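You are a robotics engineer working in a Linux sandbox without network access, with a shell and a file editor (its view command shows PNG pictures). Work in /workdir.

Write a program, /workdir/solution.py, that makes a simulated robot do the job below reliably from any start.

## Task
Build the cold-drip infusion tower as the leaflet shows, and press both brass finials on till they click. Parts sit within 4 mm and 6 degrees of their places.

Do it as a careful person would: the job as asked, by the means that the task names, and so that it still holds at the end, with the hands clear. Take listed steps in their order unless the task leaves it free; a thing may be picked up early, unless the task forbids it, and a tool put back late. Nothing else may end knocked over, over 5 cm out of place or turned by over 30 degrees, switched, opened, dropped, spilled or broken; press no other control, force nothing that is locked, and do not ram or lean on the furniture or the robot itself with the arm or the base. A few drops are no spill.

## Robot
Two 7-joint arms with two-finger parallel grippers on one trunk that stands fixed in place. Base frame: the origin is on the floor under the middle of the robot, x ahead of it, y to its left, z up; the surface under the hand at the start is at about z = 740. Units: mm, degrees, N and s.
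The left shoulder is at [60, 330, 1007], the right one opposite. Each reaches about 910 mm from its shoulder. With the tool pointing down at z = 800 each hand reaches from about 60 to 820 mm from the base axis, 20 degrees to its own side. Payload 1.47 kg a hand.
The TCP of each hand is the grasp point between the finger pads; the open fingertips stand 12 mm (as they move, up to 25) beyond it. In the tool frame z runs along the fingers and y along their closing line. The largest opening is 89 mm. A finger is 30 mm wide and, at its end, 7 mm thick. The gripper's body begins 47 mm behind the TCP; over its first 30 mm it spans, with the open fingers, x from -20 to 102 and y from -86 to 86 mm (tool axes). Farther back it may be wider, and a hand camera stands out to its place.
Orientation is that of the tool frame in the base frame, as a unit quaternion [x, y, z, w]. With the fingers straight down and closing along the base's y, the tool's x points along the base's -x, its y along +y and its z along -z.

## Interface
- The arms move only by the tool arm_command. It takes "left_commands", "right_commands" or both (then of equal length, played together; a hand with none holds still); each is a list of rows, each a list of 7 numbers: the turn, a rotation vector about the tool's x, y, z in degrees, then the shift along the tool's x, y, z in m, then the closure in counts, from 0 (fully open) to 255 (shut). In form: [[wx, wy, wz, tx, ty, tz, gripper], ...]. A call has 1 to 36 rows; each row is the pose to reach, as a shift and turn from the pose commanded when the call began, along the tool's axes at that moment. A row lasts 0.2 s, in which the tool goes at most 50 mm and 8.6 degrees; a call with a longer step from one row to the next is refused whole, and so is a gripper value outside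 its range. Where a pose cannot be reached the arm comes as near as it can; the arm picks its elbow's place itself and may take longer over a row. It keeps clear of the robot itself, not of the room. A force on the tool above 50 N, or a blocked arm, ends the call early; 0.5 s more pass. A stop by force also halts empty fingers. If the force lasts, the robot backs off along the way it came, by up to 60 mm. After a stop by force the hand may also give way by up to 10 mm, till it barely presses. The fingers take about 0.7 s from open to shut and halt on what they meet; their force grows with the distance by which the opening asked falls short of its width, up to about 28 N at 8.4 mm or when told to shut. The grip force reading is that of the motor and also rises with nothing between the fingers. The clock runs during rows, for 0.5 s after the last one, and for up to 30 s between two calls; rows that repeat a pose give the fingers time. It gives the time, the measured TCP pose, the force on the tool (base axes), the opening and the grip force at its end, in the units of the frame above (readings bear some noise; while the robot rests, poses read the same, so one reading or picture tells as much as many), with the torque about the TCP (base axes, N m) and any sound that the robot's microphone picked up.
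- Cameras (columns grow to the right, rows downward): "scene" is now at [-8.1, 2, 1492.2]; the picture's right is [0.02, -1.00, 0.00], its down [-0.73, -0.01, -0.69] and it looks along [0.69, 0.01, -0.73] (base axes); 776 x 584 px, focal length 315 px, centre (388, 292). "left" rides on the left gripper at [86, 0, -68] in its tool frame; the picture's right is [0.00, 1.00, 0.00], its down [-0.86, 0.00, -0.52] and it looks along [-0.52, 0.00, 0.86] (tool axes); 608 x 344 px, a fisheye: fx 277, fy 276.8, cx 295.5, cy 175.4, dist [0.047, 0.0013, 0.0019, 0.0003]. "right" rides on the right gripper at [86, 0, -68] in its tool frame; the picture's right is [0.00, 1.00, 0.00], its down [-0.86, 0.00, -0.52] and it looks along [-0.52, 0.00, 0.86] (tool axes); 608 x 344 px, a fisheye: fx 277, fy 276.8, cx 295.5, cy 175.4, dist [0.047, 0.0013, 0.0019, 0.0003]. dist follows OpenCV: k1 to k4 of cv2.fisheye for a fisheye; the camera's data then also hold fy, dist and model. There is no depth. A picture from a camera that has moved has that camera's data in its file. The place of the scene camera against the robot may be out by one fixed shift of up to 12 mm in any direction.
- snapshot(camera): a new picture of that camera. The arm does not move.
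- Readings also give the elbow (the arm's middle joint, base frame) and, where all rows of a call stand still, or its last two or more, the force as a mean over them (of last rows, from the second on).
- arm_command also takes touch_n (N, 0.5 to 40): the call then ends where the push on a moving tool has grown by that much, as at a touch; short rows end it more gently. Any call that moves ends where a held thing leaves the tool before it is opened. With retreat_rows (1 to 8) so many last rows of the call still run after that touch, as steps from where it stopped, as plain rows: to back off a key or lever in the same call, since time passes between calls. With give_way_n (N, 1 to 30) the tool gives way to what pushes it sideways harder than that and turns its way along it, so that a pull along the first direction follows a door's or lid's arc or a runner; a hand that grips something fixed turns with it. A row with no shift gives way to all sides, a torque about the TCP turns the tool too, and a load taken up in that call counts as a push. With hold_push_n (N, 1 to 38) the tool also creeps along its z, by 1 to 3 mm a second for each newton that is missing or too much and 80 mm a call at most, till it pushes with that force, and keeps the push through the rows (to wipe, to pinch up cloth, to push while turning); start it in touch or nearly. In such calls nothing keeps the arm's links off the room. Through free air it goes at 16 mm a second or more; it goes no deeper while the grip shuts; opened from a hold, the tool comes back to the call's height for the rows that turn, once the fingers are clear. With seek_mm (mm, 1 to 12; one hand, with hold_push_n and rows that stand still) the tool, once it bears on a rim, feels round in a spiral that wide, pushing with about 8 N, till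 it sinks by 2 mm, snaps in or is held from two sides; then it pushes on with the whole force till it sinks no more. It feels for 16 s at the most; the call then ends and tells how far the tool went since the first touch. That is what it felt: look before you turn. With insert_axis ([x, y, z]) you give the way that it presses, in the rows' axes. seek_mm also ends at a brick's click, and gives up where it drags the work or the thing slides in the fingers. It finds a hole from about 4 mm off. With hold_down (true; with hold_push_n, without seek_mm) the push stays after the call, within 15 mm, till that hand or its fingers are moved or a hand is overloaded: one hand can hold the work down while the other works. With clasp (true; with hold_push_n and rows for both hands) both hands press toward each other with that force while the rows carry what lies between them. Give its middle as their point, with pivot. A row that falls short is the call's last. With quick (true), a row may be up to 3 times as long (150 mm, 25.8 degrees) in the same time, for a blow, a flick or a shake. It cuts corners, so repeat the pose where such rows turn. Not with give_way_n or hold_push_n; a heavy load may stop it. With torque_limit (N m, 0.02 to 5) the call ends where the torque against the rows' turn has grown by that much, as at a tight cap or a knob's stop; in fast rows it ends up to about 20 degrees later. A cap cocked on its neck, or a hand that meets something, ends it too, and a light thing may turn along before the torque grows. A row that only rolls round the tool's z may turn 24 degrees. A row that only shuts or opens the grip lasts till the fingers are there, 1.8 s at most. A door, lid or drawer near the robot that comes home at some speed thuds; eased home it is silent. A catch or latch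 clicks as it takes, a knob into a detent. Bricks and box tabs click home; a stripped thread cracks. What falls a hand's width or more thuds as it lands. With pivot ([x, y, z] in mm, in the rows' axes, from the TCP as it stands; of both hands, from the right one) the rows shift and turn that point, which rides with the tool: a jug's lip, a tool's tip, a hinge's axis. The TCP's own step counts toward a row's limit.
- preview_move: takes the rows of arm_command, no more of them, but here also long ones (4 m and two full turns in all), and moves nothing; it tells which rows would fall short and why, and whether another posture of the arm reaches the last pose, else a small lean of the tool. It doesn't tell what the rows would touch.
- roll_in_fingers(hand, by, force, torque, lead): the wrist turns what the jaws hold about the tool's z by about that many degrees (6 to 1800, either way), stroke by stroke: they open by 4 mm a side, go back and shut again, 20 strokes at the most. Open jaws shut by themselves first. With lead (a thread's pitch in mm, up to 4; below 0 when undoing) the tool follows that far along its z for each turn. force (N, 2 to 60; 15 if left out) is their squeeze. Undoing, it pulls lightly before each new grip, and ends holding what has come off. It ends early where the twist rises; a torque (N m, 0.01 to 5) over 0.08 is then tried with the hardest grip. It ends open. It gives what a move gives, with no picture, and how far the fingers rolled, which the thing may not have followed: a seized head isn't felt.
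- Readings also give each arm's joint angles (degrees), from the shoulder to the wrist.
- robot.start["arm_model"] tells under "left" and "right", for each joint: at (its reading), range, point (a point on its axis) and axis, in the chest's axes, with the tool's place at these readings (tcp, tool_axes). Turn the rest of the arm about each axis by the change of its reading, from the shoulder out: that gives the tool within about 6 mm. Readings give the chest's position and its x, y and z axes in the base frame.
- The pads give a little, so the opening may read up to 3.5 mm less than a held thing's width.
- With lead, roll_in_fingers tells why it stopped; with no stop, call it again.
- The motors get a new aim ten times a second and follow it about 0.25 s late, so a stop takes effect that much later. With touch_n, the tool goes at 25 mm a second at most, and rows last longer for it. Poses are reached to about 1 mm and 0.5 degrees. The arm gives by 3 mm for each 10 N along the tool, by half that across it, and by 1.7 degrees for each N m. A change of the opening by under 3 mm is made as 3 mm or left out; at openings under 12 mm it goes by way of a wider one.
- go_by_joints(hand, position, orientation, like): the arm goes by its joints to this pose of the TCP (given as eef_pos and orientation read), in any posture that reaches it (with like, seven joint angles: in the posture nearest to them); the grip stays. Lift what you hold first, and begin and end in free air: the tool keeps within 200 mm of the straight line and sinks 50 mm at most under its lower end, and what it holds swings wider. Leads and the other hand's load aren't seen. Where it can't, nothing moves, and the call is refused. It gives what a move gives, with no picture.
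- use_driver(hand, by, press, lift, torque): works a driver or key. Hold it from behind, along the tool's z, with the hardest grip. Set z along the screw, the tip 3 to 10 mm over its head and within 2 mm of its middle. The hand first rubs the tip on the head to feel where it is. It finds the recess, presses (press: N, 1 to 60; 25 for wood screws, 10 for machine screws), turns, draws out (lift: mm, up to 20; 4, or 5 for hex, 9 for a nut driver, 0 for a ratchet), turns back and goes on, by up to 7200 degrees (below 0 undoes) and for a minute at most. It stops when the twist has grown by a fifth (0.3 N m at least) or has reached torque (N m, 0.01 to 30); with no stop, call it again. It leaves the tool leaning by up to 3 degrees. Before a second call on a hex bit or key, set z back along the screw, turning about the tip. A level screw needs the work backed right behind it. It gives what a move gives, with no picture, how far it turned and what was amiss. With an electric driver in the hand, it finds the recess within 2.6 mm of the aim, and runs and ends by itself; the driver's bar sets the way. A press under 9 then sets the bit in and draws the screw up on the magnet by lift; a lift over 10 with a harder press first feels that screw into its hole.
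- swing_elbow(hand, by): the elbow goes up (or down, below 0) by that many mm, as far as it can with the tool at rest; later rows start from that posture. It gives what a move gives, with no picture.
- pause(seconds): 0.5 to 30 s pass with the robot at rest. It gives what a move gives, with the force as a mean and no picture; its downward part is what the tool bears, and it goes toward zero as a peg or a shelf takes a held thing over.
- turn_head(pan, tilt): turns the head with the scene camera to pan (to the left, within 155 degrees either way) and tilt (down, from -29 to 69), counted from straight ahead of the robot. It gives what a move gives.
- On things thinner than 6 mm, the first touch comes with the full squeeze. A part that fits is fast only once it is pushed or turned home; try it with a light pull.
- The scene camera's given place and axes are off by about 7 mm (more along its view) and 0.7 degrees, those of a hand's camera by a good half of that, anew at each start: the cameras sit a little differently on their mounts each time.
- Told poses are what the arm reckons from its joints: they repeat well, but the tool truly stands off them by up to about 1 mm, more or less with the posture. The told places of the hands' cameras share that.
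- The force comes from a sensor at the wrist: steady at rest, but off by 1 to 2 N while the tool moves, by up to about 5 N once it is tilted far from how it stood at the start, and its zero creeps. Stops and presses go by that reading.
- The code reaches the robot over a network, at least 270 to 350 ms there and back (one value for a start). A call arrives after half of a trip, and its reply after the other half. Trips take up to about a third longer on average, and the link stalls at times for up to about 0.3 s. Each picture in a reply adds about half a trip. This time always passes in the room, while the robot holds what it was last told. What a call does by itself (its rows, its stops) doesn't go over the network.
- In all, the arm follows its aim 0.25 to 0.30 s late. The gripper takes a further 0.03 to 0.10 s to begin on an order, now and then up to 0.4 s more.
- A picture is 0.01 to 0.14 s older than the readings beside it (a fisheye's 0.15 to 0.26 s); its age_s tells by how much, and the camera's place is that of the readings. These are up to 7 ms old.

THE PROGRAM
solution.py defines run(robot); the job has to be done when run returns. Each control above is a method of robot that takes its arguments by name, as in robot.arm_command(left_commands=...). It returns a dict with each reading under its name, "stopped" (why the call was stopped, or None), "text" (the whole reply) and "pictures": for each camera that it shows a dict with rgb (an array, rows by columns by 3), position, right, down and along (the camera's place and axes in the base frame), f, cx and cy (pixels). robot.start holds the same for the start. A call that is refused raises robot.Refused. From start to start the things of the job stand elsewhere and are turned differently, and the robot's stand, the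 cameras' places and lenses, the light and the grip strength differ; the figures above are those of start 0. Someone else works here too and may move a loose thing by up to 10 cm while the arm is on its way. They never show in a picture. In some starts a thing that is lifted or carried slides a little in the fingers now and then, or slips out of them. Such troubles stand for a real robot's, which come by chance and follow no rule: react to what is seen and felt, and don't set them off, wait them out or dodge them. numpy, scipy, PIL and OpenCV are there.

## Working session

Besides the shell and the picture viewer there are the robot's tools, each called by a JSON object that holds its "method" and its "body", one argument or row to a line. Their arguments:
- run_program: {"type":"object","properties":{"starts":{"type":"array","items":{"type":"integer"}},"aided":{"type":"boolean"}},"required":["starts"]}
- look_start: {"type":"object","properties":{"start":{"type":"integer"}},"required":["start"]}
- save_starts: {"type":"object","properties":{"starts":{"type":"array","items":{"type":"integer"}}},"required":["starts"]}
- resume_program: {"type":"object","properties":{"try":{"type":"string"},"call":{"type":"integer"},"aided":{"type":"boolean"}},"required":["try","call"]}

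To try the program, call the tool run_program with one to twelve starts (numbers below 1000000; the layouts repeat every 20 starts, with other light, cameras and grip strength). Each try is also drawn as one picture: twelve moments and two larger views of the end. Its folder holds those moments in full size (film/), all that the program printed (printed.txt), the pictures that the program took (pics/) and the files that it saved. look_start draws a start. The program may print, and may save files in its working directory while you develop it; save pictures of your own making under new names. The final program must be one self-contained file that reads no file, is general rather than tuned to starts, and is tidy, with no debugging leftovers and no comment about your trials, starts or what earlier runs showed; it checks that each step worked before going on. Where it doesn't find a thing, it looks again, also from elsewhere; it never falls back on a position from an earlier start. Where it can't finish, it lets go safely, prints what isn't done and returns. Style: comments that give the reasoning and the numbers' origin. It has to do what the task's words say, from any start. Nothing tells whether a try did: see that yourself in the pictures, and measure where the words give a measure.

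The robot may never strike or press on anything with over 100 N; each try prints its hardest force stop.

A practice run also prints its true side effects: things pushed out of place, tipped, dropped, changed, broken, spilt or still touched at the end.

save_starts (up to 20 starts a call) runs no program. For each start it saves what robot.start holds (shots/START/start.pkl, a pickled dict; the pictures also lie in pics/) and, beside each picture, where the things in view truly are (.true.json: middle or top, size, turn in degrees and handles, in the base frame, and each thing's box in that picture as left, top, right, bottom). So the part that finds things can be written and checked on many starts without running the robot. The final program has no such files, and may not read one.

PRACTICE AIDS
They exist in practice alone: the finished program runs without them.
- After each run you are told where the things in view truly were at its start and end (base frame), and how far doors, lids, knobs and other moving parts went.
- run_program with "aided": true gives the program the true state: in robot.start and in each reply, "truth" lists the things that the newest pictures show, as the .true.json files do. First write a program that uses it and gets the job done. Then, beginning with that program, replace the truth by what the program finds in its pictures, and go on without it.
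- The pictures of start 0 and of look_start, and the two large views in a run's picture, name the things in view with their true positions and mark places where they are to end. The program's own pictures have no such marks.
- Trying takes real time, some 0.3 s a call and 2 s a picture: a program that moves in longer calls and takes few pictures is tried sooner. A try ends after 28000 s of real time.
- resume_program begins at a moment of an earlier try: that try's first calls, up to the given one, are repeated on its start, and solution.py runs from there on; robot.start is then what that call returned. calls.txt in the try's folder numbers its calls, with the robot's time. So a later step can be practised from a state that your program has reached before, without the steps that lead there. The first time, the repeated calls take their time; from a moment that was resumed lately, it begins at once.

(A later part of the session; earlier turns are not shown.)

```bash
cd /workdir && wc -l src/*.py && cat mk.sh && cat src/a_base.py src/b_arm.py
```

```text
   80 src/a_base.py
  167 src/b_arm.py
  216 src/c_shapes.py
  158 src/d_view.py
  214 src/e_find.py
  167 src/f_plan.py
  161 src/g_scene.py
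  404 src/h_job.py
   76 src/z_dev.py
 1643 total
#!/bin/bash
# mk.sh -> dev build ; mk.sh final -> clean build
cd /workdir
if [ "$1" = final ]; then cat src/[a-y]_*.py | grep -v '# dev$' | cat -s > solution.py
else cat src/[a-z]_*.py > solution.py; fi
python3 -m py_compile solution.py && wc -l solution.py
"""Builds the cold-drip infusion tower.

The hand cameras survey the table and are calibrated on the tower's base. Each
part is then found by its colours, measured by its edges, picked up with a grasp
that suits both ends of its way, measured again in the fingers, set down by feel
and checked. Units: mm, degrees, N. Poses are 4x4 matrices in the base frame.
"""
import itertools

import cv2
import numpy as np
from scipy import ndimage
from scipy.spatial import cKDTree
from scipy.spatial.transform import Rotation

TABLE = 740.0  # height of the work surface, from the task
X, Y, Z = np.eye(3)
SIDE = {"left": 1, "right": -1}  # sign of y on each hand's own side


class Trouble(Exception):
    """A step went wrong in a way that a new look and a new attempt may mend."""


# ------------------------------------------------------------------ geometry

def shift(vector):
    pose = np.eye(4)
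    pose[:3, 3] = vector
    return pose


def turn(vector):
    """Rotation about the origin by a rotation vector in degrees."""
    pose = np.eye(4)
    pose[:3, :3] = cv2.Rodrigues(np.radians(np.asarray(vector, float)))[0]
    return pose


def apply(pose, points):
    """Points carried by a pose; a stack of poses gives a stack of point sets."""
    return points @ np.swapaxes(pose[..., :3, :3], -1, -2) + pose[..., None, :3, 3]


def inverse(pose):
    return np.linalg.inv(pose)


def norm(vectors):
    return np.linalg.norm(vectors, axis=-1)


def unit(vectors):
    return vectors / np.maximum(norm(vectors), 1e-9)[..., None]


def angle(a, b):
    return np.degrees(np.arccos(np.clip(np.sum(unit(a) * unit(b), axis=-1), -1, 1)))


def difference(a, b):
    """Pose b as seen from pose a: rotation vector in degrees, and shift."""
    step = inverse(a) @ b
    return Rotation.from_matrix(step[..., :3, :3]).as_rotvec(degrees=True), step[..., :3, 3]


def tool_pose(position, yaw, tilt=0.0):
    """Fingers down with the camera towards `yaw`, their tips swung `tilt` to that side."""
    return shift(position) @ turn(yaw * Z) @ turn(-tilt * Y) @ turn(180 * X)


def thin_out(points, cell):
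    """Indices of one point in each cube of the given size."""
    return np.unique(np.round(points / cell), axis=0, return_index=True)[1]


def upright_along(axis):
    """The least rotation that takes the z axis to the given direction."""
    return turn(unit(np.cross(Z, axis) + 1e-8 * X) * angle(Z, axis))


# ------------------------------------------------------------------ the arms

def fingertip(width):
    """How far the fingertips stand beyond the TCP.

    The fingers swing on 55 mm links; this gives the task's 12 mm when they are
    open and about 25 mm when they are nearly shut.
    """
    return np.sqrt(55 ** 2 - (width / 2 - 9) ** 2) - 30


def hand_spheres(width):
    """Spheres (x, y, z, radius) in the tool frame that cover a hand at this opening."""
    tip, half = fingertip(width), width / 2
    # A finger is 30 wide, 7 thick at its end and 13.5 behind that; its links bulge 41 out.
    finger = [(x, half + 3.5, tip - 3.5, 4) for x in (-11.5, -4, 4, 11.5)]
    finger += [(x, half + 7, tip - back, 7) for x in (-9, 0, 9) for back in (14, 25, 36)]
    finger += [(0, half + 14, tip - 48, 14), (0, half + 26, tip - 64, 16), (0, half / 2 + 26, -72, 20)]
    body = [(0, -22, -72, 25), (0, 0, -72, 25), (0, 22, -72, 25), (0, -12, -108, 39), (0, 12, -108, 39),
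            (0, 0, -145, 45), (0, 0, -190, 50), (97, 0, -68, 31), (62, 0, -98, 24)]
    return np.array([(x, s * y, z, r) for x, y, z, r in finger for s in (1, -1)] + body)


class Arm:
    """One arm: its kinematics, from the robot's own model, and its movements."""

    # Joint bounds for planning. The third joint is held so that the elbow leans a little
    # inwards, away from any wall. The others stay so far from their stops, and from the
    # straight elbow and wrist, that rows can be followed without a swing of the elbow.
    LOW = np.array([-120, -75, 10, 38, -140, 8, -170])
    HIGH = np.array([120, 100, 10, 165, 140, 150, 170])

    def __init__(self, robot, name):
        self.robot, self.name = robot, name
        self.reading = robot.start
        self.closure = 0
        self.load, self.grip = None, None  # the part in the fingers, and its pose in the tool frame
        self.doubts = []  # postures at which something went wrong, to be shunned in the next attempt
        model = robot.start["arm_model"][name]
        chest = shift(robot.start["chest position"])
        chest[:3, :3] = np.transpose(robot.start["chest axes"])
        self.zero = np.array(model["at"], float)
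        self.pivots = apply(chest, np.array(model["point"], float))
        self.axes = unit(np.array(model["axis"]) @ chest[:3, :3].T)
        tool = shift(model["tcp"])
        tool[:3, :3] = Rotation.from_matrix(np.transpose(model["tool_axes"])).as_matrix()
        self.tool = chest @ tool

    def read(self, what):
        return np.array(self.reading[f"{self.name}_{what}"], float)

    @property
    def pose(self):
        pose = shift(self.read("eef_pos"))
        pose[:3, :3] = Rotation.from_quat(self.read("orientation")).as_matrix()
        return pose

    @property
    def joints(self):
        return self.read("joint angles")

    @property
    def width(self):
        return float(self.read("width"))

    def forward(self, joints):
        """Tool poses, and each joint's pivot and axis, for rows of joint angles."""
        angles = np.radians(np.atleast_2d(joints) - self.zero)
        chain = np.tile(np.eye(4), (len(angles), 1, 1))
        pivots, axes = [], []
        for pivot, axis, a in zip(self.pivots, self.axes, angles.T):
            pivots.append(chain[:, :3, :3] @ pivot + chain[:, :3, 3])
            axes.append(chain[:, :3, :3] @ axis)
            cross = np.zeros((4, 4))
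            cross[:3, :3] = np.cross(np.eye(3), axis)
            cross[:3, 3] = np.cross(pivot, axis)
            chain = chain @ (np.eye(4) + np.sin(a)[:, None, None] * cross
                             + (1 - np.cos(a))[:, None, None] * (cross @ cross))
        return chain @ self.tool, np.stack(pivots, 1), np.stack(axes, 1)

    def solve(self, poses, seeds=None):
        """Joint angles for a stack of tool poses, and which of them are reached."""
        if seeds is None:
            # Arm turned towards the wrist, and the hand rolled to its heading.
            wrist = poses[:, :3, 3] - 200 * poses[:, :3, 2] - self.pivots[0]
            azimuth = np.degrees(np.arctan2(wrist[:, 1], wrist[:, 0]))
            heading = np.degrees(np.arctan2(poses[:, 1, 0] + poses[:, 0, 1], poses[:, 0, 0] - poses[:, 1, 1]))
            sign = np.sign(self.axes[0, 2])
            seeds = np.tile([0.0, 5, 0, 105, 0, 70, 0], (len(poses), 1))
            seeds[:, 0] = sign * azimuth
            seeds[:, 6] = sign * ((azimuth - heading + 180) % 360 - 180)
        joints = np.clip(np.broadcast_to(seeds, (len(poses), 7)), self.LOW, self.HIGH)
        miss = np.full(len(poses), np.inf)
        for _ in range(40):
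            busy = miss > 0.2
            if not busy.any():
                break
            tool, pivots, axes = self.forward(joints[busy])
            spin = Rotation.from_matrix(poses[busy, :3, :3] @ np.swapaxes(tool[:, :3, :3], 1, 2))
            # A turn counts as the shift that it gives at the end of a 200 mm lever.
            error = np.hstack([poses[busy, :3, 3] - tool[:, :3, 3], 200 * spin.as_rotvec()])
            rates = np.concatenate([np.cross(axes, tool[:, None, :3, 3] - pivots), 200 * axes], 2)
            rates[:, 2] = 0
            damped = np.swapaxes(rates, 1, 2) @ rates + 60 * np.eye(6)
            step = np.degrees(rates @ np.linalg.solve(damped, error[..., None]))[..., 0]
            step *= 25 / np.maximum(abs(step).max(1, keepdims=True), 25)
            joints[busy] = np.clip(joints[busy] + step, self.LOW, self.HIGH)
            miss[busy] = norm(error)
        return joints, miss < 1

    def link_spheres(self, joints):
        """Centres and radii of spheres round the wrist, the forearm and the elbow.

        The joint housings stand out sideways, 115 mm at the elbow.
        """
        tool, pivots, _ = self.forward(joints)
        elbow, wrist = pivots[:, 3], pivots[:, 5]
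        centres = [tool[:, :3, 3] - 240 * tool[:, :3, 2]]
        centres += [wrist + (elbow - wrist) * k for k in (0, 0.25, 0.5, 0.75, 1)]
        return np.stack(centres, 1), np.array([65.0, 75, 75, 85, 105, 120])

    def take(self, reply, touch=False):
        """Keeps a call's readings, and returns whether it ended at a touch that was asked for."""
        self.reading = reply
        if self.load and self.width < 3:
            name, self.load.pose, self.load = self.load.shape.name, None, None
            raise Trouble(f"the {name} has slipped out of the fingers")
        if reply["stopped"] and not touch:
            raise Trouble(f"the {self.name} arm was {reply['stopped']}")
        return bool(reply["stopped"])

    def command(self, poses, **options):
        """Sends tool poses as rows."""
        turns, shifts = difference(self.pose, np.array(poses))
        rows = [[*w, *(t / 1000), self.closure] for w, t in zip(turns.tolist(), shifts)]
        return self.take(self.robot.arm_command(**{f"{self.name}_commands": rows}, **options), "touch_n" in options)

    def line(self, goal, step=12.0, **options):
        """Moves straight to a pose, `step` mm a row, and lets the tool settle there."""
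        start = self.pose
        spin, move = difference(start, goal)
        count = int(min(33, np.ceil(max(norm(move) / step, norm(spin) / 5, 1e-6))))
        poses = [start @ shift(move * k) @ turn(spin * k) for k in np.arange(1, count + 1) / count]
        return self.command(poses + [goal], **options)

    def swing(self, joints, pose=None, splits=2):
        """Goes to a posture by the joints, each turning evenly from where it stands."""
        if pose is None:
            pose = self.forward(joints)[0][0]
        try:
            self.take(self.robot.go_by_joints(
                hand=self.name, position=pose[:3, 3].tolist(), like=joints.tolist(),
                orientation=Rotation.from_matrix(pose[:3, :3]).as_quat().tolist()))
        except self.robot.Refused as refusal:
            if not splits:
                raise Trouble(f"the {self.name} arm would not move: {refusal}") from None
            # The robot limits how far one move may bow out, so halves may do where the whole won't.
            self.swing((self.joints + joints) / 2, None, splits - 1)
            self.swing(joints, pose, splits - 1)
        if norm(self.pose[:3, 3] - pose[:3, 3]) > 10:
            raise Trouble(f"the {self.name} arm did not arrive")

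    def set_width(self, width):
        """Opens or shuts the fingers; the 255 counts span the 89 mm evenly."""
        self.closure = int(np.clip(round((89 - width) / 89 * 255), 0, 255))
        self.command([self.pose] * 3)
```

```bash
cd /workdir && cat src/c_shapes.py src/d_view.py
```

```text
# ------------------------------------------------------------------ the parts' shapes
# Each shape is a few simple pieces round the z axis, with z = 0 at its foot. A piece
# tells what lies inside it, which edges it shows to an eye, and points on its skin.

def ring(radius, z, spacing):
    """Points on a circle round the z axis, and their tangents."""
    a = np.linspace(0, 2 * np.pi, max(8, int(2 * np.pi * radius / spacing)), endpoint=False)
    return (np.column_stack([radius * np.cos(a), radius * np.sin(a), np.full(len(a), z)]),
            np.column_stack([-np.sin(a), np.cos(a), 0 * a]))


class Round:
    """A cylinder, cone or tube from height z0 to z1."""

    def __init__(self, material, z0, z1, r0, r1=None, bore=0.0, rims=(0, 1)):
        self.material, self.bore, self.rims = material, bore, rims
        self.z, self.r = (z0, z1), (r0, r0 if r1 is None else r1)

    def depth(self, points):
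        radius, z = np.hypot(points[..., 0], points[..., 1]), points[..., 2]
        depth = np.minimum(np.interp(z, self.z, self.r) - radius, np.minimum(z - self.z[0], self.z[1] - z))
        return np.minimum(depth, radius - self.bore) if self.bore else depth

    def edges(self, eye, spacing):
        edges = [ring(r, self.z[end], spacing) for end in self.rims for r in (self.r[end], self.bore) if r]
        slope = (self.r[1] - self.r[0]) / (self.z[1] - self.z[0])
        # The two lines along which the sight grazes the side.
        graze = (self.r[0] + slope * (eye[2] - self.z[0])) / max(np.hypot(eye[0], eye[1]), 1e-6)
        if abs(graze) < 1:
            z = np.arange(self.z[0] + spacing / 2, self.z[1], spacing)
            for a in np.arctan2(eye[1], eye[0]) + np.arccos(graze) * np.array([1, -1]):
                out = np.array([np.cos(a), np.sin(a), 0])
                edges.append((np.outer(np.interp(z, self.z, self.r), out) + np.outer(z, Z),
                              np.tile(unit(slope * out + Z), (len(z), 1))))
        return edges

    def skin(self):
        heights = np.linspace(*self.z, int((self.z[1] - self.z[0]) / 4) + 2)
        rings = [(np.interp(z, self.z, self.r), z) for z in heights]
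        if self.material != "glass":
            rings += [(r, z) for z, top in zip(self.z, self.r) for r in np.arange(top - 3, self.bore, -4)]
        return np.vstack([ring(r, z, 4)[0] for r, z in rings])


class Ball:
    def __init__(self, material, z, radius):
        self.material, self.centre, self.radius = material, z * Z, radius

    def depth(self, points):
        return self.radius - norm(points - self.centre)

    def edges(self, eye, spacing):
        sight = eye - self.centre
        ahead = self.radius ** 2 / norm(sight)
        points, tangents = ring(np.sqrt(max(self.radius ** 2 - ahead ** 2, 1)), ahead, spacing)
        facing = upright_along(sight)[:3, :3]
        return [(points @ facing.T + self.centre, tangents @ facing.T)]

    def skin(self):
        return np.vstack([ring(self.radius * np.sin(a), self.radius * np.cos(a), 4)[0]
                          for a in np.linspace(0.2, np.pi - 0.2, 9)]) + self.centre


class Plate:
    """A flat piece; `inside` gives how far points (x, y) lie within its outline."""

    def __init__(self, material, thickness, inside, rims=(0, 1)):
        self.material, self.thickness, self.inside, self.rims = material, thickness, inside, rims
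        grid = np.mgrid[-110.1:110:0.5, -70.1:70:0.5].reshape(2, -1).T
        near = grid[abs(inside(grid)) < 0.25]
        inward = np.column_stack([inside(near + d) - inside(near - d) for d in np.eye(2) / 100])
        self.outline = np.pad(near - unit(inward) * inside(near)[:, None], ((0, 0), (0, 1)))
        self.tangents = np.cross(Z, np.pad(unit(inward), ((0, 0), (0, 1))))

    def depth(self, points):
        return np.minimum(self.inside(points[..., :2]), np.minimum(points[..., 2], self.thickness - points[..., 2]))

    def edges(self, eye, spacing):
        some = thin_out(self.outline, spacing)
        return [(self.outline[some] + end * self.thickness * Z, self.tangents[some]) for end in self.rims]

    def skin(self):
        face = np.mgrid[-110:110:4.0, -70:70:4.0, 0:1].reshape(3, -1).T
        face = face[self.inside(face[:, :2]) > 0]
        rim = self.outline[thin_out(self.outline, 4)]
        return np.vstack([face, face + self.thickness * Z] + [rim + z * Z for z in np.linspace(0, self.thickness, 4)])


POST_PITCH = 64.0  # from the tower's middle to each post


def slab(xy, length, width, corner):
    beyond = abs(xy) - [length / 2 - corner, width / 2 - corner]
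    return corner - norm(np.maximum(beyond, 0)) - np.minimum(beyond.max(-1), 0)


def holes(xy, middle, post):
    return np.minimum(norm(xy) - middle, norm(abs(xy) - [POST_PITCH, 0]) - post)


class Shape:
    """`racked` is the foot's height in its holder; `tilts` are the ways it can lie on the table."""

    def __init__(self, name, pieces, tilts=(0,), racked=None):
        self.name, self.pieces, self.tilts, self.racked = name, pieces, tilts, racked
        skins = [piece.skin() for piece in pieces]
        self.skin = np.vstack(skins)
        self.materials = np.concatenate([[p.material] * len(s) for p, s in zip(pieces, skins)])
        self.height = self.skin[:, 2].max()
        self.centre = self.height / 2 * Z
        self.size = norm(self.skin - self.centre).max()
        self.flat = isinstance(pieces[0], Plate)
        self.glassy = "glass" in self.materials
        box = np.mgrid[tuple(slice(low, high, 3.5) for low, high in zip(self.skin.min(0), self.skin.max(0)))]
        self.core = box.reshape(3, -1).T[self.depth(box.reshape(3, -1).T) > 1]

    def resting_poses(self, astray=False):
        """Each way it can rest, with its centre over the origin.

        A part that has gone astray leans on something, or lies on the base or a holder.
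        """
        poses = [] if self.racked is None or astray else [shift((TABLE + self.racked) * Z)]
        ways = [(tilt, 28 * astray) for tilt in self.tilts]
        if astray:
            ways += [(tilt, 0) for tilt in ((10, 20, 35) if self.flat else range(15, 180, 15))]
        for tilt, floor in ways:
            pose = turn(tilt * Y) @ shift(-self.centre)
            pose = shift((TABLE + floor - apply(pose, self.skin)[:, 2].min()) * Z) @ pose
            # Headings lie so close that no end of it is more than about 8 mm out.
            span = 360 if tilt % 180 else 180 if self.flat else 1
            poses += [turn(yaw * Z) @ pose for yaw in range(0, span, 10 if self.size > 60 else 20)]
        return poses

    def depth(self, points):
        return np.max([piece.depth(points) for piece in self.pieces], axis=0)

    def hides(self, points):
        """Which points lie inside an opaque piece."""
        inside = np.zeros(points.shape[:-1], bool)
        near = norm(points - self.centre) < self.size
        for piece in self.pieces:
            if piece.material != "glass":
                inside[near] |= piece.depth(points[near]) > 0.15
        return inside


def post_head(shoulder, top):
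    """A post's upper end: the collar that carries a shelf, and the chamfered pin."""
    return [Round("dark", shoulder - 16, shoulder - 12, 9.2, 10.9, rims=()),
            Round("dark", shoulder - 12, shoulder, 10.8, rims=(1,)),
            Round("brass", shoulder, top - 1.5, 6), Round("brass", top - 1.5, top, 6, 4.7, rims=(1,))]


# The sizes were measured on the parts. Rims that show no clear edge are left out.
BASE = Shape("base", [
    Plate("red", 26, lambda xy: np.minimum(slab(xy, 190, 120, 12), holes(xy, 29.3, 6.3)), rims=(1,))])
SHELF = Shape("ring shelf", [
    Plate("red", 12, lambda xy: np.minimum(np.maximum(slab(xy, 159, 31, 15.5), 38 - norm(xy)), holes(xy, 27, 6.5)))])
LONG_POST = Shape("long post", [
    Round("brass", 0, 16, 6, rims=()), Round("dark", 16, 28, 10.8, rims=(0,)), Round("dark", 28, 32, 10.6, 9, rims=()),
    Round("dark", 32, 122, 9, rims=()), *post_head(138, 165)], tilts=(90,), racked=10)
SHORT_POST = Shape("short post", [
    Round("brass", 0, 18, 10.9), Round("dark", 18, 21, 10.8, 9, rims=()), Round("dark", 21, 56, 9, rims=()),
    *post_head(72, 95)], tilts=(0, 90), racked=14)
FINIAL = Shape("finial", [
    Round("brass", 0, 0.5, 10.35, bore=6.5, rims=(0,)), Round("brass", 0.5, 13.5, 10.35, rims=(1,)),
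    Ball("brass", 22, 11.2)], tilts=(0, 89))
FLASK = Shape("catch flask", [
    Round("glass", 0, 1, 27, 28.2, rims=(1,)), Round("glass", 1, 37, 28.2, rims=()),
    Round("glass", 37, 54, 28.2, 18.8, rims=()), Round("glass", 54, 62, 18.8, rims=()),
    Round("glass", 62, 65.7, 19, 20.7, rims=(1,))], tilts=(0, 90))
CHAMBER = Shape("infusion chamber", [
    Round("glass", 0, 14, 3.5, 6, rims=()), Round("glass", 14, 96, 25.9, rims=(1,)),
    Round("brass", 72, 77, 30.5, bore=26)], tilts=(85, 98, 180), racked=20)
RESERVOIR = Shape("drip reservoir", [
    Round("brass", 0, 25.5, 5.4, rims=(1,)), Round("glass", 25.5, 89.5, 25.8, rims=(1,)),
    Round("brass", 47.3, 52.6, 30.3, bore=25.8)], tilts=(0, 77, 98, 180))
FILTER = Shape("steel filter", [
    Round("steel", 0, 5, 22), Round("steel", 5, 73, 2.1, rims=()), Round("black", 73, 84.5, 6.8),
    Round("black", 84.5, 86, 6.8, 5.3, rims=())], tilts=(0, 100))
LID = Shape("wooden lid", [
    Round("red", 0, 7, 21.5), Round("red", 7, 12, 27.3), Round("dark", 12, 25.5, 7, 9.3, rims=()),
    Round("dark", 25.5, 27.3, 9.3, 8.4, rims=(1,))], tilts=(0, 140))


class Thing:
    """A part and where it is believed to be; the pose is None while it is lost."""

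    def __init__(self, shape, pose=None, astray=False):
        self.shape, self.pose, self.astray = shape, pose, astray

    @property
    def centre(self):
        return apply(self.pose, self.shape.centre)[0]

    @property
    def top(self):
        return apply(self.pose, self.shape.height * Z)[0]

    @property
    def skin(self):
        return apply(self.pose, self.shape.skin)

    def depth(self, points):
        return self.shape.depth(apply(inverse(self.pose), points))

    def overlaps(self, other):
        """Whether the two would have to share some room."""
        return (norm(self.centre - other.centre) < self.shape.size + other.shape.size
                and any((a.depth(apply(b.pose, b.shape.core)) > 0).mean() > 0.04 for a, b in ((self, other), (other, self))))

    @property
    def lean(self):
        return angle(self.pose[:3, 2], Z)


# ------------------------------------------------------------------ pictures

class Camera:
    """What is learnt about one hand camera: how it truly sits, and its colour cast."""

    def __init__(self):
        self.correction = np.eye(4)
        self.cast = np.zeros(2)


class View:
    """One picture of a hand camera, with the hand's pose and opening at the time."""

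    def __init__(self, picture, camera, tool, width):
        self.picture, self.camera, self.tool = picture, camera, tool
        self.told = shift(picture["position"])
        self.told[:3, :3] = Rotation.from_matrix(
            np.column_stack([picture["right"], picture["down"], picture["along"]])).as_matrix()
        self.rgb = cv2.GaussianBlur(picture["rgb"].astype(np.float32), (0, 0), 0.7)
        # Blind are the black corners outside the lens's circle, and the hand's own fingers.
        rows, columns = np.indices(self.rgb.shape[:2])
        self.clear = (np.hypot(columns - picture["cx"], rows - picture["cy"]) < 1.14 * picture["f"]).astype(np.uint8)
        tip, half = fingertip(width), width / 2
        for side in (1, -1):
            for box in ([(-15, 15), (0, 7.5), (0, 44)], [(-15, 15), (0, 14), (7, 44)],
                        [(-15, 15), (2, 25), (36, 75)], [(-15, 15), (10, 43), (50, 85)]):
                corners = np.array([(x, side * (half + y), tip - z) for x, y, z in itertools.product(*box)])
                outline = cv2.convexHull(self.project(apply(tool, corners)).round().astype(np.int32))
                cv2.fillConvexPoly(self.clear, outline, 0)
        self.clear = cv2.erode(self.clear, np.ones((7, 7)), borderValue=0)

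    @property
    def pose(self):
        return self.told @ self.camera.correction

    @property
    def eye(self):
        return self.pose[:3, 3]

    def project(self, points):
        """Pixel of each point, by OpenCV's fisheye model."""
        pose, lens = self.pose, self.picture
        x, y, z = np.moveaxis((points - pose[:3, 3]) @ pose[:3, :3], -1, 0)
        out = np.hypot(x, y) + 1e-9
        off = np.minimum(np.arctan2(out, z), 1.5)
        scale = off * np.polyval([*lens["dist"][::-1], 1], off * off) / out
        return np.stack([lens["cx"] + lens["f"] * x * scale, lens["cy"] + lens["fy"] * y * scale], -1)

    @staticmethod
    def sample(image, pixels):
        """An image's values at pixels given as an array (rows, columns, 2); 0 outside."""
        return cv2.remap(image, pixels.astype(np.float32), None, cv2.INTER_LINEAR)

    def sees(self, points, things):
        """Which points are in the picture and hidden by none of these things."""
        seen = self.sample(self.clear, self.project(points)[None])[0] > 0
        for thing in things:
            start = apply(inverse(thing.pose), points)
            way = unit(apply(inverse(thing.pose), self.eye) - start)
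            # Only the stretch of each line of sight that passes the thing is tried.
            along = np.sum((thing.shape.centre - start) * way, axis=1)
            size = thing.shape.size
            near = seen & (along > -size) & (norm(start + along[:, None] * way - thing.shape.centre) < size)
            steps = np.maximum(along[near, None] - size, 1) + np.arange(0, 2 * size, 2.5)
            seen[near] = ~thing.shape.hides(start[near, None] + steps[..., None] * way[near, None]).any(1)
        return seen

    def model_edges(self, thing, others):
        """The thing's edges that this picture should show, in the thing's own frame."""
        eye = apply(inverse(thing.pose), self.eye)[0]
        spacing = 3 * norm(eye - thing.shape.centre) / self.picture["f"]  # three pixels
        edges = [edge for piece in thing.shape.pieces for edge in piece.edges(eye, spacing)]
        points, tangents = map(np.vstack, zip(*edges))
        seen = self.sees(apply(thing.pose, points), [thing, *others])
        return points[seen], tangents[seen]

    def find_edges(self, points, tangents, reach):
        """Looks across each model edge for the picture's edge, within about `reach` pixels.

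        Returns the normals, the offsets along them, and weights from 0 to 1.
        """
        pixels = self.project(points)
        along = unit(self.project(points + tangents) - pixels)
        normals = along[:, ::-1] * [1, -1]
        steps = np.arange(-np.ceil(2.5 * reach + 1.5), 2.5 * reach + 2.5, 0.5)
        across = pixels[:, None] + steps[:, None] * normals[:, None]
        before, on, after = (self.sample(self.rgb, across + k * along[:, None]) for k in (-1, 0, 1))
        colour = (before + on + after) / 3
        # Contrast counts against the brightness there, so that shade makes no difference.
        level = colour.mean((1, 2))[:, None] + 25
        change = norm(colour[:, 2:] - colour[:, :-2]) / level
        lengthwise = norm(after - before)[:, 2:-2] / 2 / level
        left, middle, right = change[:, :-2], change[:, 1:-1], change[:, 2:]
        offsets = steps[2:-2] + 0.25 * (right - left) / np.maximum(2 * middle - left - right, 1e-6)
        strength = np.clip((middle - 1.5 * lengthwise - 0.02) / 0.08, 0, 1) * (middle >= left) * (middle > right)
        weights = strength * np.exp(-0.5 * (offsets / reach) ** 2)
        best = np.arange(len(points)), weights.argmax(1)
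        return normals, offsets[best] * (weights[best] > 0), weights[best]

    def agreement(self, thing):
        """The share of a thing's edges that the picture shows within a few pixels."""
        points, tangents = self.model_edges(thing, [])
        if not len(points):
            return 0.0
        return self.find_edges(apply(thing.pose, points), tangents @ thing.pose[:3, :3].T, 4)[2].mean()

    def rates(self, points, normals, frame):
        """Pixels that edges move along their normals as the points turn and shift in a frame."""
        pixels = self.project(points)
        push = np.column_stack([np.sum((self.project(points + axis / 10) - pixels) * normals, 1) * 10
                                for axis in frame[:3, :3].T])
        return np.hstack([np.cross(apply(inverse(frame), points), push) * np.pi / 180, push])


def twist(values):
    """The pose for three turns (degrees) and three shifts."""
    return shift(values[3:]) @ turn(values[:3])


def fit(thing, views, spread, others=(), frame=None, reach=5.0, calibrate=False):
    """Moves a thing till its edges lie on those in the pictures; returns the share that do.

    `spread` is how far it may be off to begin with: three turns and three shifts in
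    `frame`, by default level axes at its centre. With `calibrate` the views' camera is
    corrected as well; the task puts its error at some 4 mm and 0.4 degrees.
    """
    frame = shift(thing.centre) if frame is None else frame
    local = inverse(frame) @ thing.pose
    camera = views[0].camera
    firmness = 1 / np.maximum([*spread, *([0.4] * 3 + [4] * 3 if calibrate else [])], 1e-3) ** 2
    values = np.zeros(len(firmness))
    if calibrate:
        values[6:] = np.concatenate(difference(np.eye(4), camera.correction))
    schedule = [*np.geomspace(reach, 1, 7), 1, 1]
    for count, width in enumerate(schedule):
        if count % 3 == 0:
            edges = [view.model_edges(thing, others) for view in views]
        normal, pull, found = np.diag(firmness), -firmness * values, []
        for view, (points, tangents) in zip(views, edges):
            if not len(points):
                continue
            points = apply(thing.pose, points)
            normals, offsets, weights = view.find_edges(points, tangents @ thing.pose[:3, :3].T, width)
            rates = view.rates(points, normals, shift(frame[:3, :3] @ values[3:6]) @ frame)
            if calibrate:
                rates = np.hstack([rates, -view.rates(points, normals, view.pose)])
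            normal += rates.T * weights @ rates
            pull += rates.T * weights @ offsets
            found.append(weights)
        if not found:
            return 0.0
        values += np.linalg.solve(normal, pull)
        thing.pose = frame @ twist(values[:6]) @ local
        if calibrate:
            camera.correction = twist(values[6:])
    return np.concatenate(found).mean()
```

```bash
cd /workdir && cat src/e_find.py
```

```text
# ------------------------------------------------------------------ finding things

# Which of the maps in `material_maps` shows each material.
CHANNEL = {"red": 0, "brass": 1, "dark": 2, "black": 2, "glass": 3, "steel": 3}
CELL = 4.0  # mm between the places tried
LAYER = 6.0  # mm between the heights sampled
# Where parts can be: all that the two hands reach in front of the robot.
AREA = np.array([[200.0, -640], [940, 600]])


def ramp(values, low, high):
    return np.clip((values - low) / (high - low), 0, 1)


def tints(rgb):
    """Logarithms of red over green and green over blue, which shade hardly changes."""
    return -np.diff(np.log(rgb + 6), axis=-1)


def learn_cast(views):
    """The table is grey and fills most of the work area, so its median tint is the cast."""
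    grid = np.mgrid[420:740:10, -350:350:10, TABLE:TABLE + 1].reshape(3, -1).T
    colours = [view.sample(view.rgb, view.project(grid)[None])[0][view.sees(grid, [])] for view in views]
    views[0].camera.cast = np.median(tints(np.vstack(colours)), axis=0)


def material_maps(view):
    """How much each pixel looks like red wood, brass, something dark, and glass or steel."""
    warm, yellow = np.moveaxis(tints(view.rgb) - view.camera.cast, -1, 0)
    grey = 1 - ramp(np.hypot(warm, yellow), 0.08, 0.2)
    light = np.log(view.rgb.mean(2) + 6)
    light -= np.median(light[(grey > 0.5) & (view.clear > 0)])
    dark = ramp(-light, 0.45, 1.1)
    # Glass and steel are as grey as the table, but for their fine lines.
    lines = abs(cv2.GaussianBlur(light, (0, 0), 0.8) - cv2.GaussianBlur(light, (0, 0), 2.5))
    # Paper has such lines too, but is warmer; near coloured things the lines are theirs.
    plain = cv2.erode(grey * (1 - dark), np.ones((7, 7))) * ramp(-cv2.GaussianBlur(warm, (0, 0), 3), -0.035, -0.01)
    marks = cv2.GaussianBlur(ramp(lines, 0.008, 0.03) * plain, (0, 0), 1.5)
    return np.dstack([ramp(warm - 0.75 * yellow, 0.02, 0.1), ramp(yellow - warm, 0.03, 0.38), dark, marks]).astype(np.float32)


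class Volume:
    """The materials that several pictures show, averaged at each point over an area."""

    def __init__(self, views, area=AREA):
        self.views, self.layers = views, {}
        self.maps = [material_maps(view) for view in views]
        self.grid = np.moveaxis(np.mgrid[area[0, 0]:area[1, 0]:CELL, area[0, 1]:area[1, 1]:CELL, 0:1], 0, -1)[:, :, 0]

    def layer(self, z):
        if z not in self.layers:
            points, total, count = self.grid + z * Z, 0, 0.02
            for view, maps in zip(self.views, self.maps):
                pixels = view.project(points)
                # Nearer pictures show more, and count for more.
                weight = view.sample(view.clear, pixels) * (400 / norm(points - view.eye)) ** 2
                total, count = total + view.sample(maps, pixels) * weight[..., None], count + weight
            self.layers[z] = (total / count[..., None]).astype(np.float32)
        return self.layers[z]

    def match(self, shape, pose):
        """For each place: how much more of its materials lies within the shape than round it."""
        reach = CELL * np.ceil(shape.size / CELL + 5)
        cells = np.moveaxis(np.mgrid[-reach:reach + 1:CELL, -reach:reach + 1:CELL, 0:1], 0, -1)[:, :, 0]
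        heights = np.arange(TABLE + LAYER / 2, apply(pose, shape.skin)[:, 2].max(), LAYER)
        local = apply(inverse(pose), cells + heights[:, None, None, None] * Z)
        scores = []
        pieces = [piece for piece in shape.pieces if piece.material != "glass"] or shape.pieces
        for channel in {CHANNEL[piece.material] for piece in pieces}:
            depth = np.max([p.depth(local) for p in pieces if CHANNEL[p.material] == channel], axis=0)
            # Lines spread beyond the body that draws them.
            within = ramp(depth + (7 if channel == CHANNEL["glass"] else 0), -2, 1)
            if shape.racked and pose[2, 2] > 0.99 and pose[2, 3] == TABLE + shape.racked:
                within[heights < TABLE + 36] = 0  # hidden in its holder
            near, far = (ndimage.maximum_filter(within, (1, size, size)) for size in (3, 7))
            kernels = within / within.sum() - (far - near) / (far - near).sum()
            scores.append(sum(cv2.filter2D(self.layer(z)[..., channel], -1, kernel, borderType=cv2.BORDER_CONSTANT)
                              for z, kernel in zip(heights, kernels) if kernel.any()))
        return np.prod(np.maximum(scores, 0), axis=0) ** (1 / len(scores))

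    def clearness(self, thing):
        """1, or less where the thing's glass should be but the pictures show wood or black."""
        glass = thing.skin[thing.shape.materials == "glass"]
        if not len(glass):
            return 1.0
        murk = [view.sample(maps, view.project(glass)[None])[0][view.sees(glass, [])][:, [0, 2]].max(1)
                for view, maps in zip(self.views, self.maps)]
        return (1 - np.concatenate([*murk, [0]]).mean()) ** 2

    def candidates(self, shape, others, count, astray):
        """The best matches clear of other things, as (score, thing); some share a place."""
        peaks = []
        for pose in shape.resting_poses(astray):
            score = self.match(shape, pose)
            tops = np.argwhere((score == ndimage.maximum_filter(score, 7)) & (score > 0.05))
            tops = sorted(map(tuple, tops), key=lambda cell: -score[cell])[:count]
            peaks += [(score[cell], Thing(shape, shift(self.grid[cell]) @ pose, astray)) for cell in tops]
        chosen = []
        # Most things stand as they were laid out, so upright matches are tried first.
        for score, thing in sorted(peaks, key=lambda peak: -peak[0] * (1.5 if peak[1].lean < 20 else 1)):
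            repeats = any(norm(thing.centre - other.centre) < 30 and angle(thing.pose[:3, 2], other.pose[:3, 2]) < 19
                          for _, other in chosen)
            if not repeats and not any(map(thing.overlaps, others)):
                chosen.append((score, thing))
                if len(chosen) == count:
                    break
        return chosen


def resting_spread(thing):
    """How a thing at rest may be off from a rough pose: turns about x, y, z and shifts."""
    if thing.astray:
        return [8, 8, 10, 8, 8, 6]
    if thing.shape.flat:
        return [0, 0, 8, 8, 8, 0]
    return [0.3, 0.3, 0, 8, 8, 0] if thing.lean < 20 else [1, 1, 15, 8, 8, 0.3]


def search(shape, volume, others, count=16, astray=False):
    """Things of this shape that the pictures may show, as (belief, thing), best first."""
    found = []
    for colour, thing in volume.candidates(shape, others, count, astray):
        views = [view for view in volume.views if view.sees(thing.skin[::20], []).mean() > 0.5]
        views = sorted(views, key=lambda view: norm(view.eye - thing.centre))[:6]
        if views:
            edges = fit(thing, views, resting_spread(thing), others, reach=4)
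            thing.note = (colour, edges)  # dev
            likelihood = 0.65 if astray else 1 if thing.lean < 20 else 0.8
            found.append((np.sqrt(colour) * edges * volume.clearness(thing) * likelihood, thing))
    return sorted(found, key=lambda pair: -pair[0])


def plain(thing):
    """The share of its edges that a part shows at the least from close by; glass shows fewer."""
    return 0.33 if thing.shape.glassy else 0.45


def locate(part, view, others):
    """Measures a loose part from close by, and looks round for it if it is not there.

    Returns the share of its edges that were found.
    """
    def measured(thing):
        return fit(thing, [view], resting_spread(thing), others, reach=6), thing

    share, best = measured(Thing(part.shape, part.pose, part.astray))
    volume = Volume([view], part.centre[:2] + [[-150], [150]])  # things get moved by up to 100 mm
    for astray in (False, True):
        # Where the part shows plainly, only a better pose at that same place can replace it.
        rivals = [measured(thing) for _, thing in search(part.shape, volume, others, 8, astray)
                  if share < plain(part) or thing.overlaps(best)]
        share, best = max([(share, best), *((value - 0.08, thing) for value, thing in rivals)], key=lambda pair: pair[0])
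        if share > plain(part) + 0.1:
            break
    share, best = measured(best)
    part.pose, part.astray = best.pose, best.astray
    return share


def stereo(a, b):
    """Points on whatever stands on the table, from two pictures taken side by side."""
    across = unit(b.eye - a.eye)
    ahead = unit(a.pose[:3, 2] - across * (a.pose[:3, 2] @ across))
    # Both are redrawn so that a point shows in the same row: columns are angles along the baseline.
    step, disparities = 1 / a.picture["f"], 112
    pitch, sweep = np.mgrid[-1.1:1.1:step, -1.12 - disparities * step:1.12:step]
    rays = (np.sin(sweep)[..., None] * across + np.cos(sweep)[..., None]
            * (np.cos(pitch)[..., None] * ahead + np.sin(pitch)[..., None] * np.cross(ahead, across)))
    images, clear = [], []
    for view in (a, b):
        pixels = view.project(view.eye + rays)
        images.append(view.sample(np.log(view.rgb + 20), pixels))
        clear.append(view.sample(view.clear, pixels) > 0)
    matcher = cv2.StereoSGBM_create(0, disparities, 5, 600, 2400, 1, 63, 20, 40, 1)
    disparity = matcher.compute(*(np.clip((image - 3) * 97, 0, 255).astype(np.uint8) for image in images)) / 16
    # Only sharp edges across the baseline are trusted: bare surfaces and shadows mislead.
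    sharp = [norm(cv2.Sobel(image, cv2.CV_32F, 1, 0, scale=1 / 8)) > 0.07 for image in images]
    rows, columns = np.nonzero(clear[0] & sharp[0] & (disparity > 15))
    shifts = disparity[rows, columns]
    good = (clear[1] & sharp[1])[rows, (columns - shifts).round().astype(int)]
    ranges = norm(b.eye - a.eye) * np.cos(sweep[rows, columns] - shifts * step) / np.sin(shifts * step)
    points = (a.eye + rays[rows, columns] * ranges[:, None])[good]
    return points[(points[:, 2] > TABLE + 14) & (points[:, 2] < TABLE + 290) & (points[:, 0] > AREA[0, 0] + 40)]


def find_clutter(pairs, views, things):
    """Points that fill all else on the table, from its top down: holders, leaflets, bottles."""
    points = np.vstack([stereo(a, b) for a, b in pairs])
    points = points[thin_out(points, 3)]
    # The parts have shapes of their own, and must not leave a ghost when they are taken.
    points = points[np.all([thing.depth(points) < -14 for thing in things], axis=0)]
    # A mismatch hangs in the air: from other sides, bare table shows in its place.
    seen, busy = 0, 0
    for view in views:
        contrast = cv2.morphologyEx(np.log(view.rgb + 20), cv2.MORPH_GRADIENT, np.ones((5, 5))).max(2)
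        visible = view.sees(points, [])
        seen, busy = seen + visible, busy + visible * (view.sample(contrast, view.project(points)[None])[0] > 0.15)
    points = points[(busy >= 0.85 * seen) & (seen > 2)]
    points = points[cKDTree(points).query_ball_point(points, 15, return_length=True) >= 6]
    columns = np.vstack([points - drop * Z for drop in range(0, 290, 8)])
    columns = columns[columns[:, 2] > TABLE]
    return columns[thin_out(columns, 8)]


def find_wall(views):
    """The y at which the grey table meets the wall on its left; far off if it doesn't."""
    strip = np.moveaxis(np.mgrid[480:800:10, 380:900:2, TABLE:TABLE + 1], 0, -1)[:, :, 0]
    colour = [np.where(view.sample(view.clear, view.project(strip)) > 0,
                       np.sum(tints(view.sample(view.rgb, view.project(strip))) - view.camera.cast, -1), np.nan)
              for view in views]
    colour = np.ma.median(np.ma.masked_invalid(np.vstack(colour)), axis=0).filled(1)
    return strip[0, np.flatnonzero(ndimage.median_filter(colour, 15) < 0.1).max(initial=0), 1]
```

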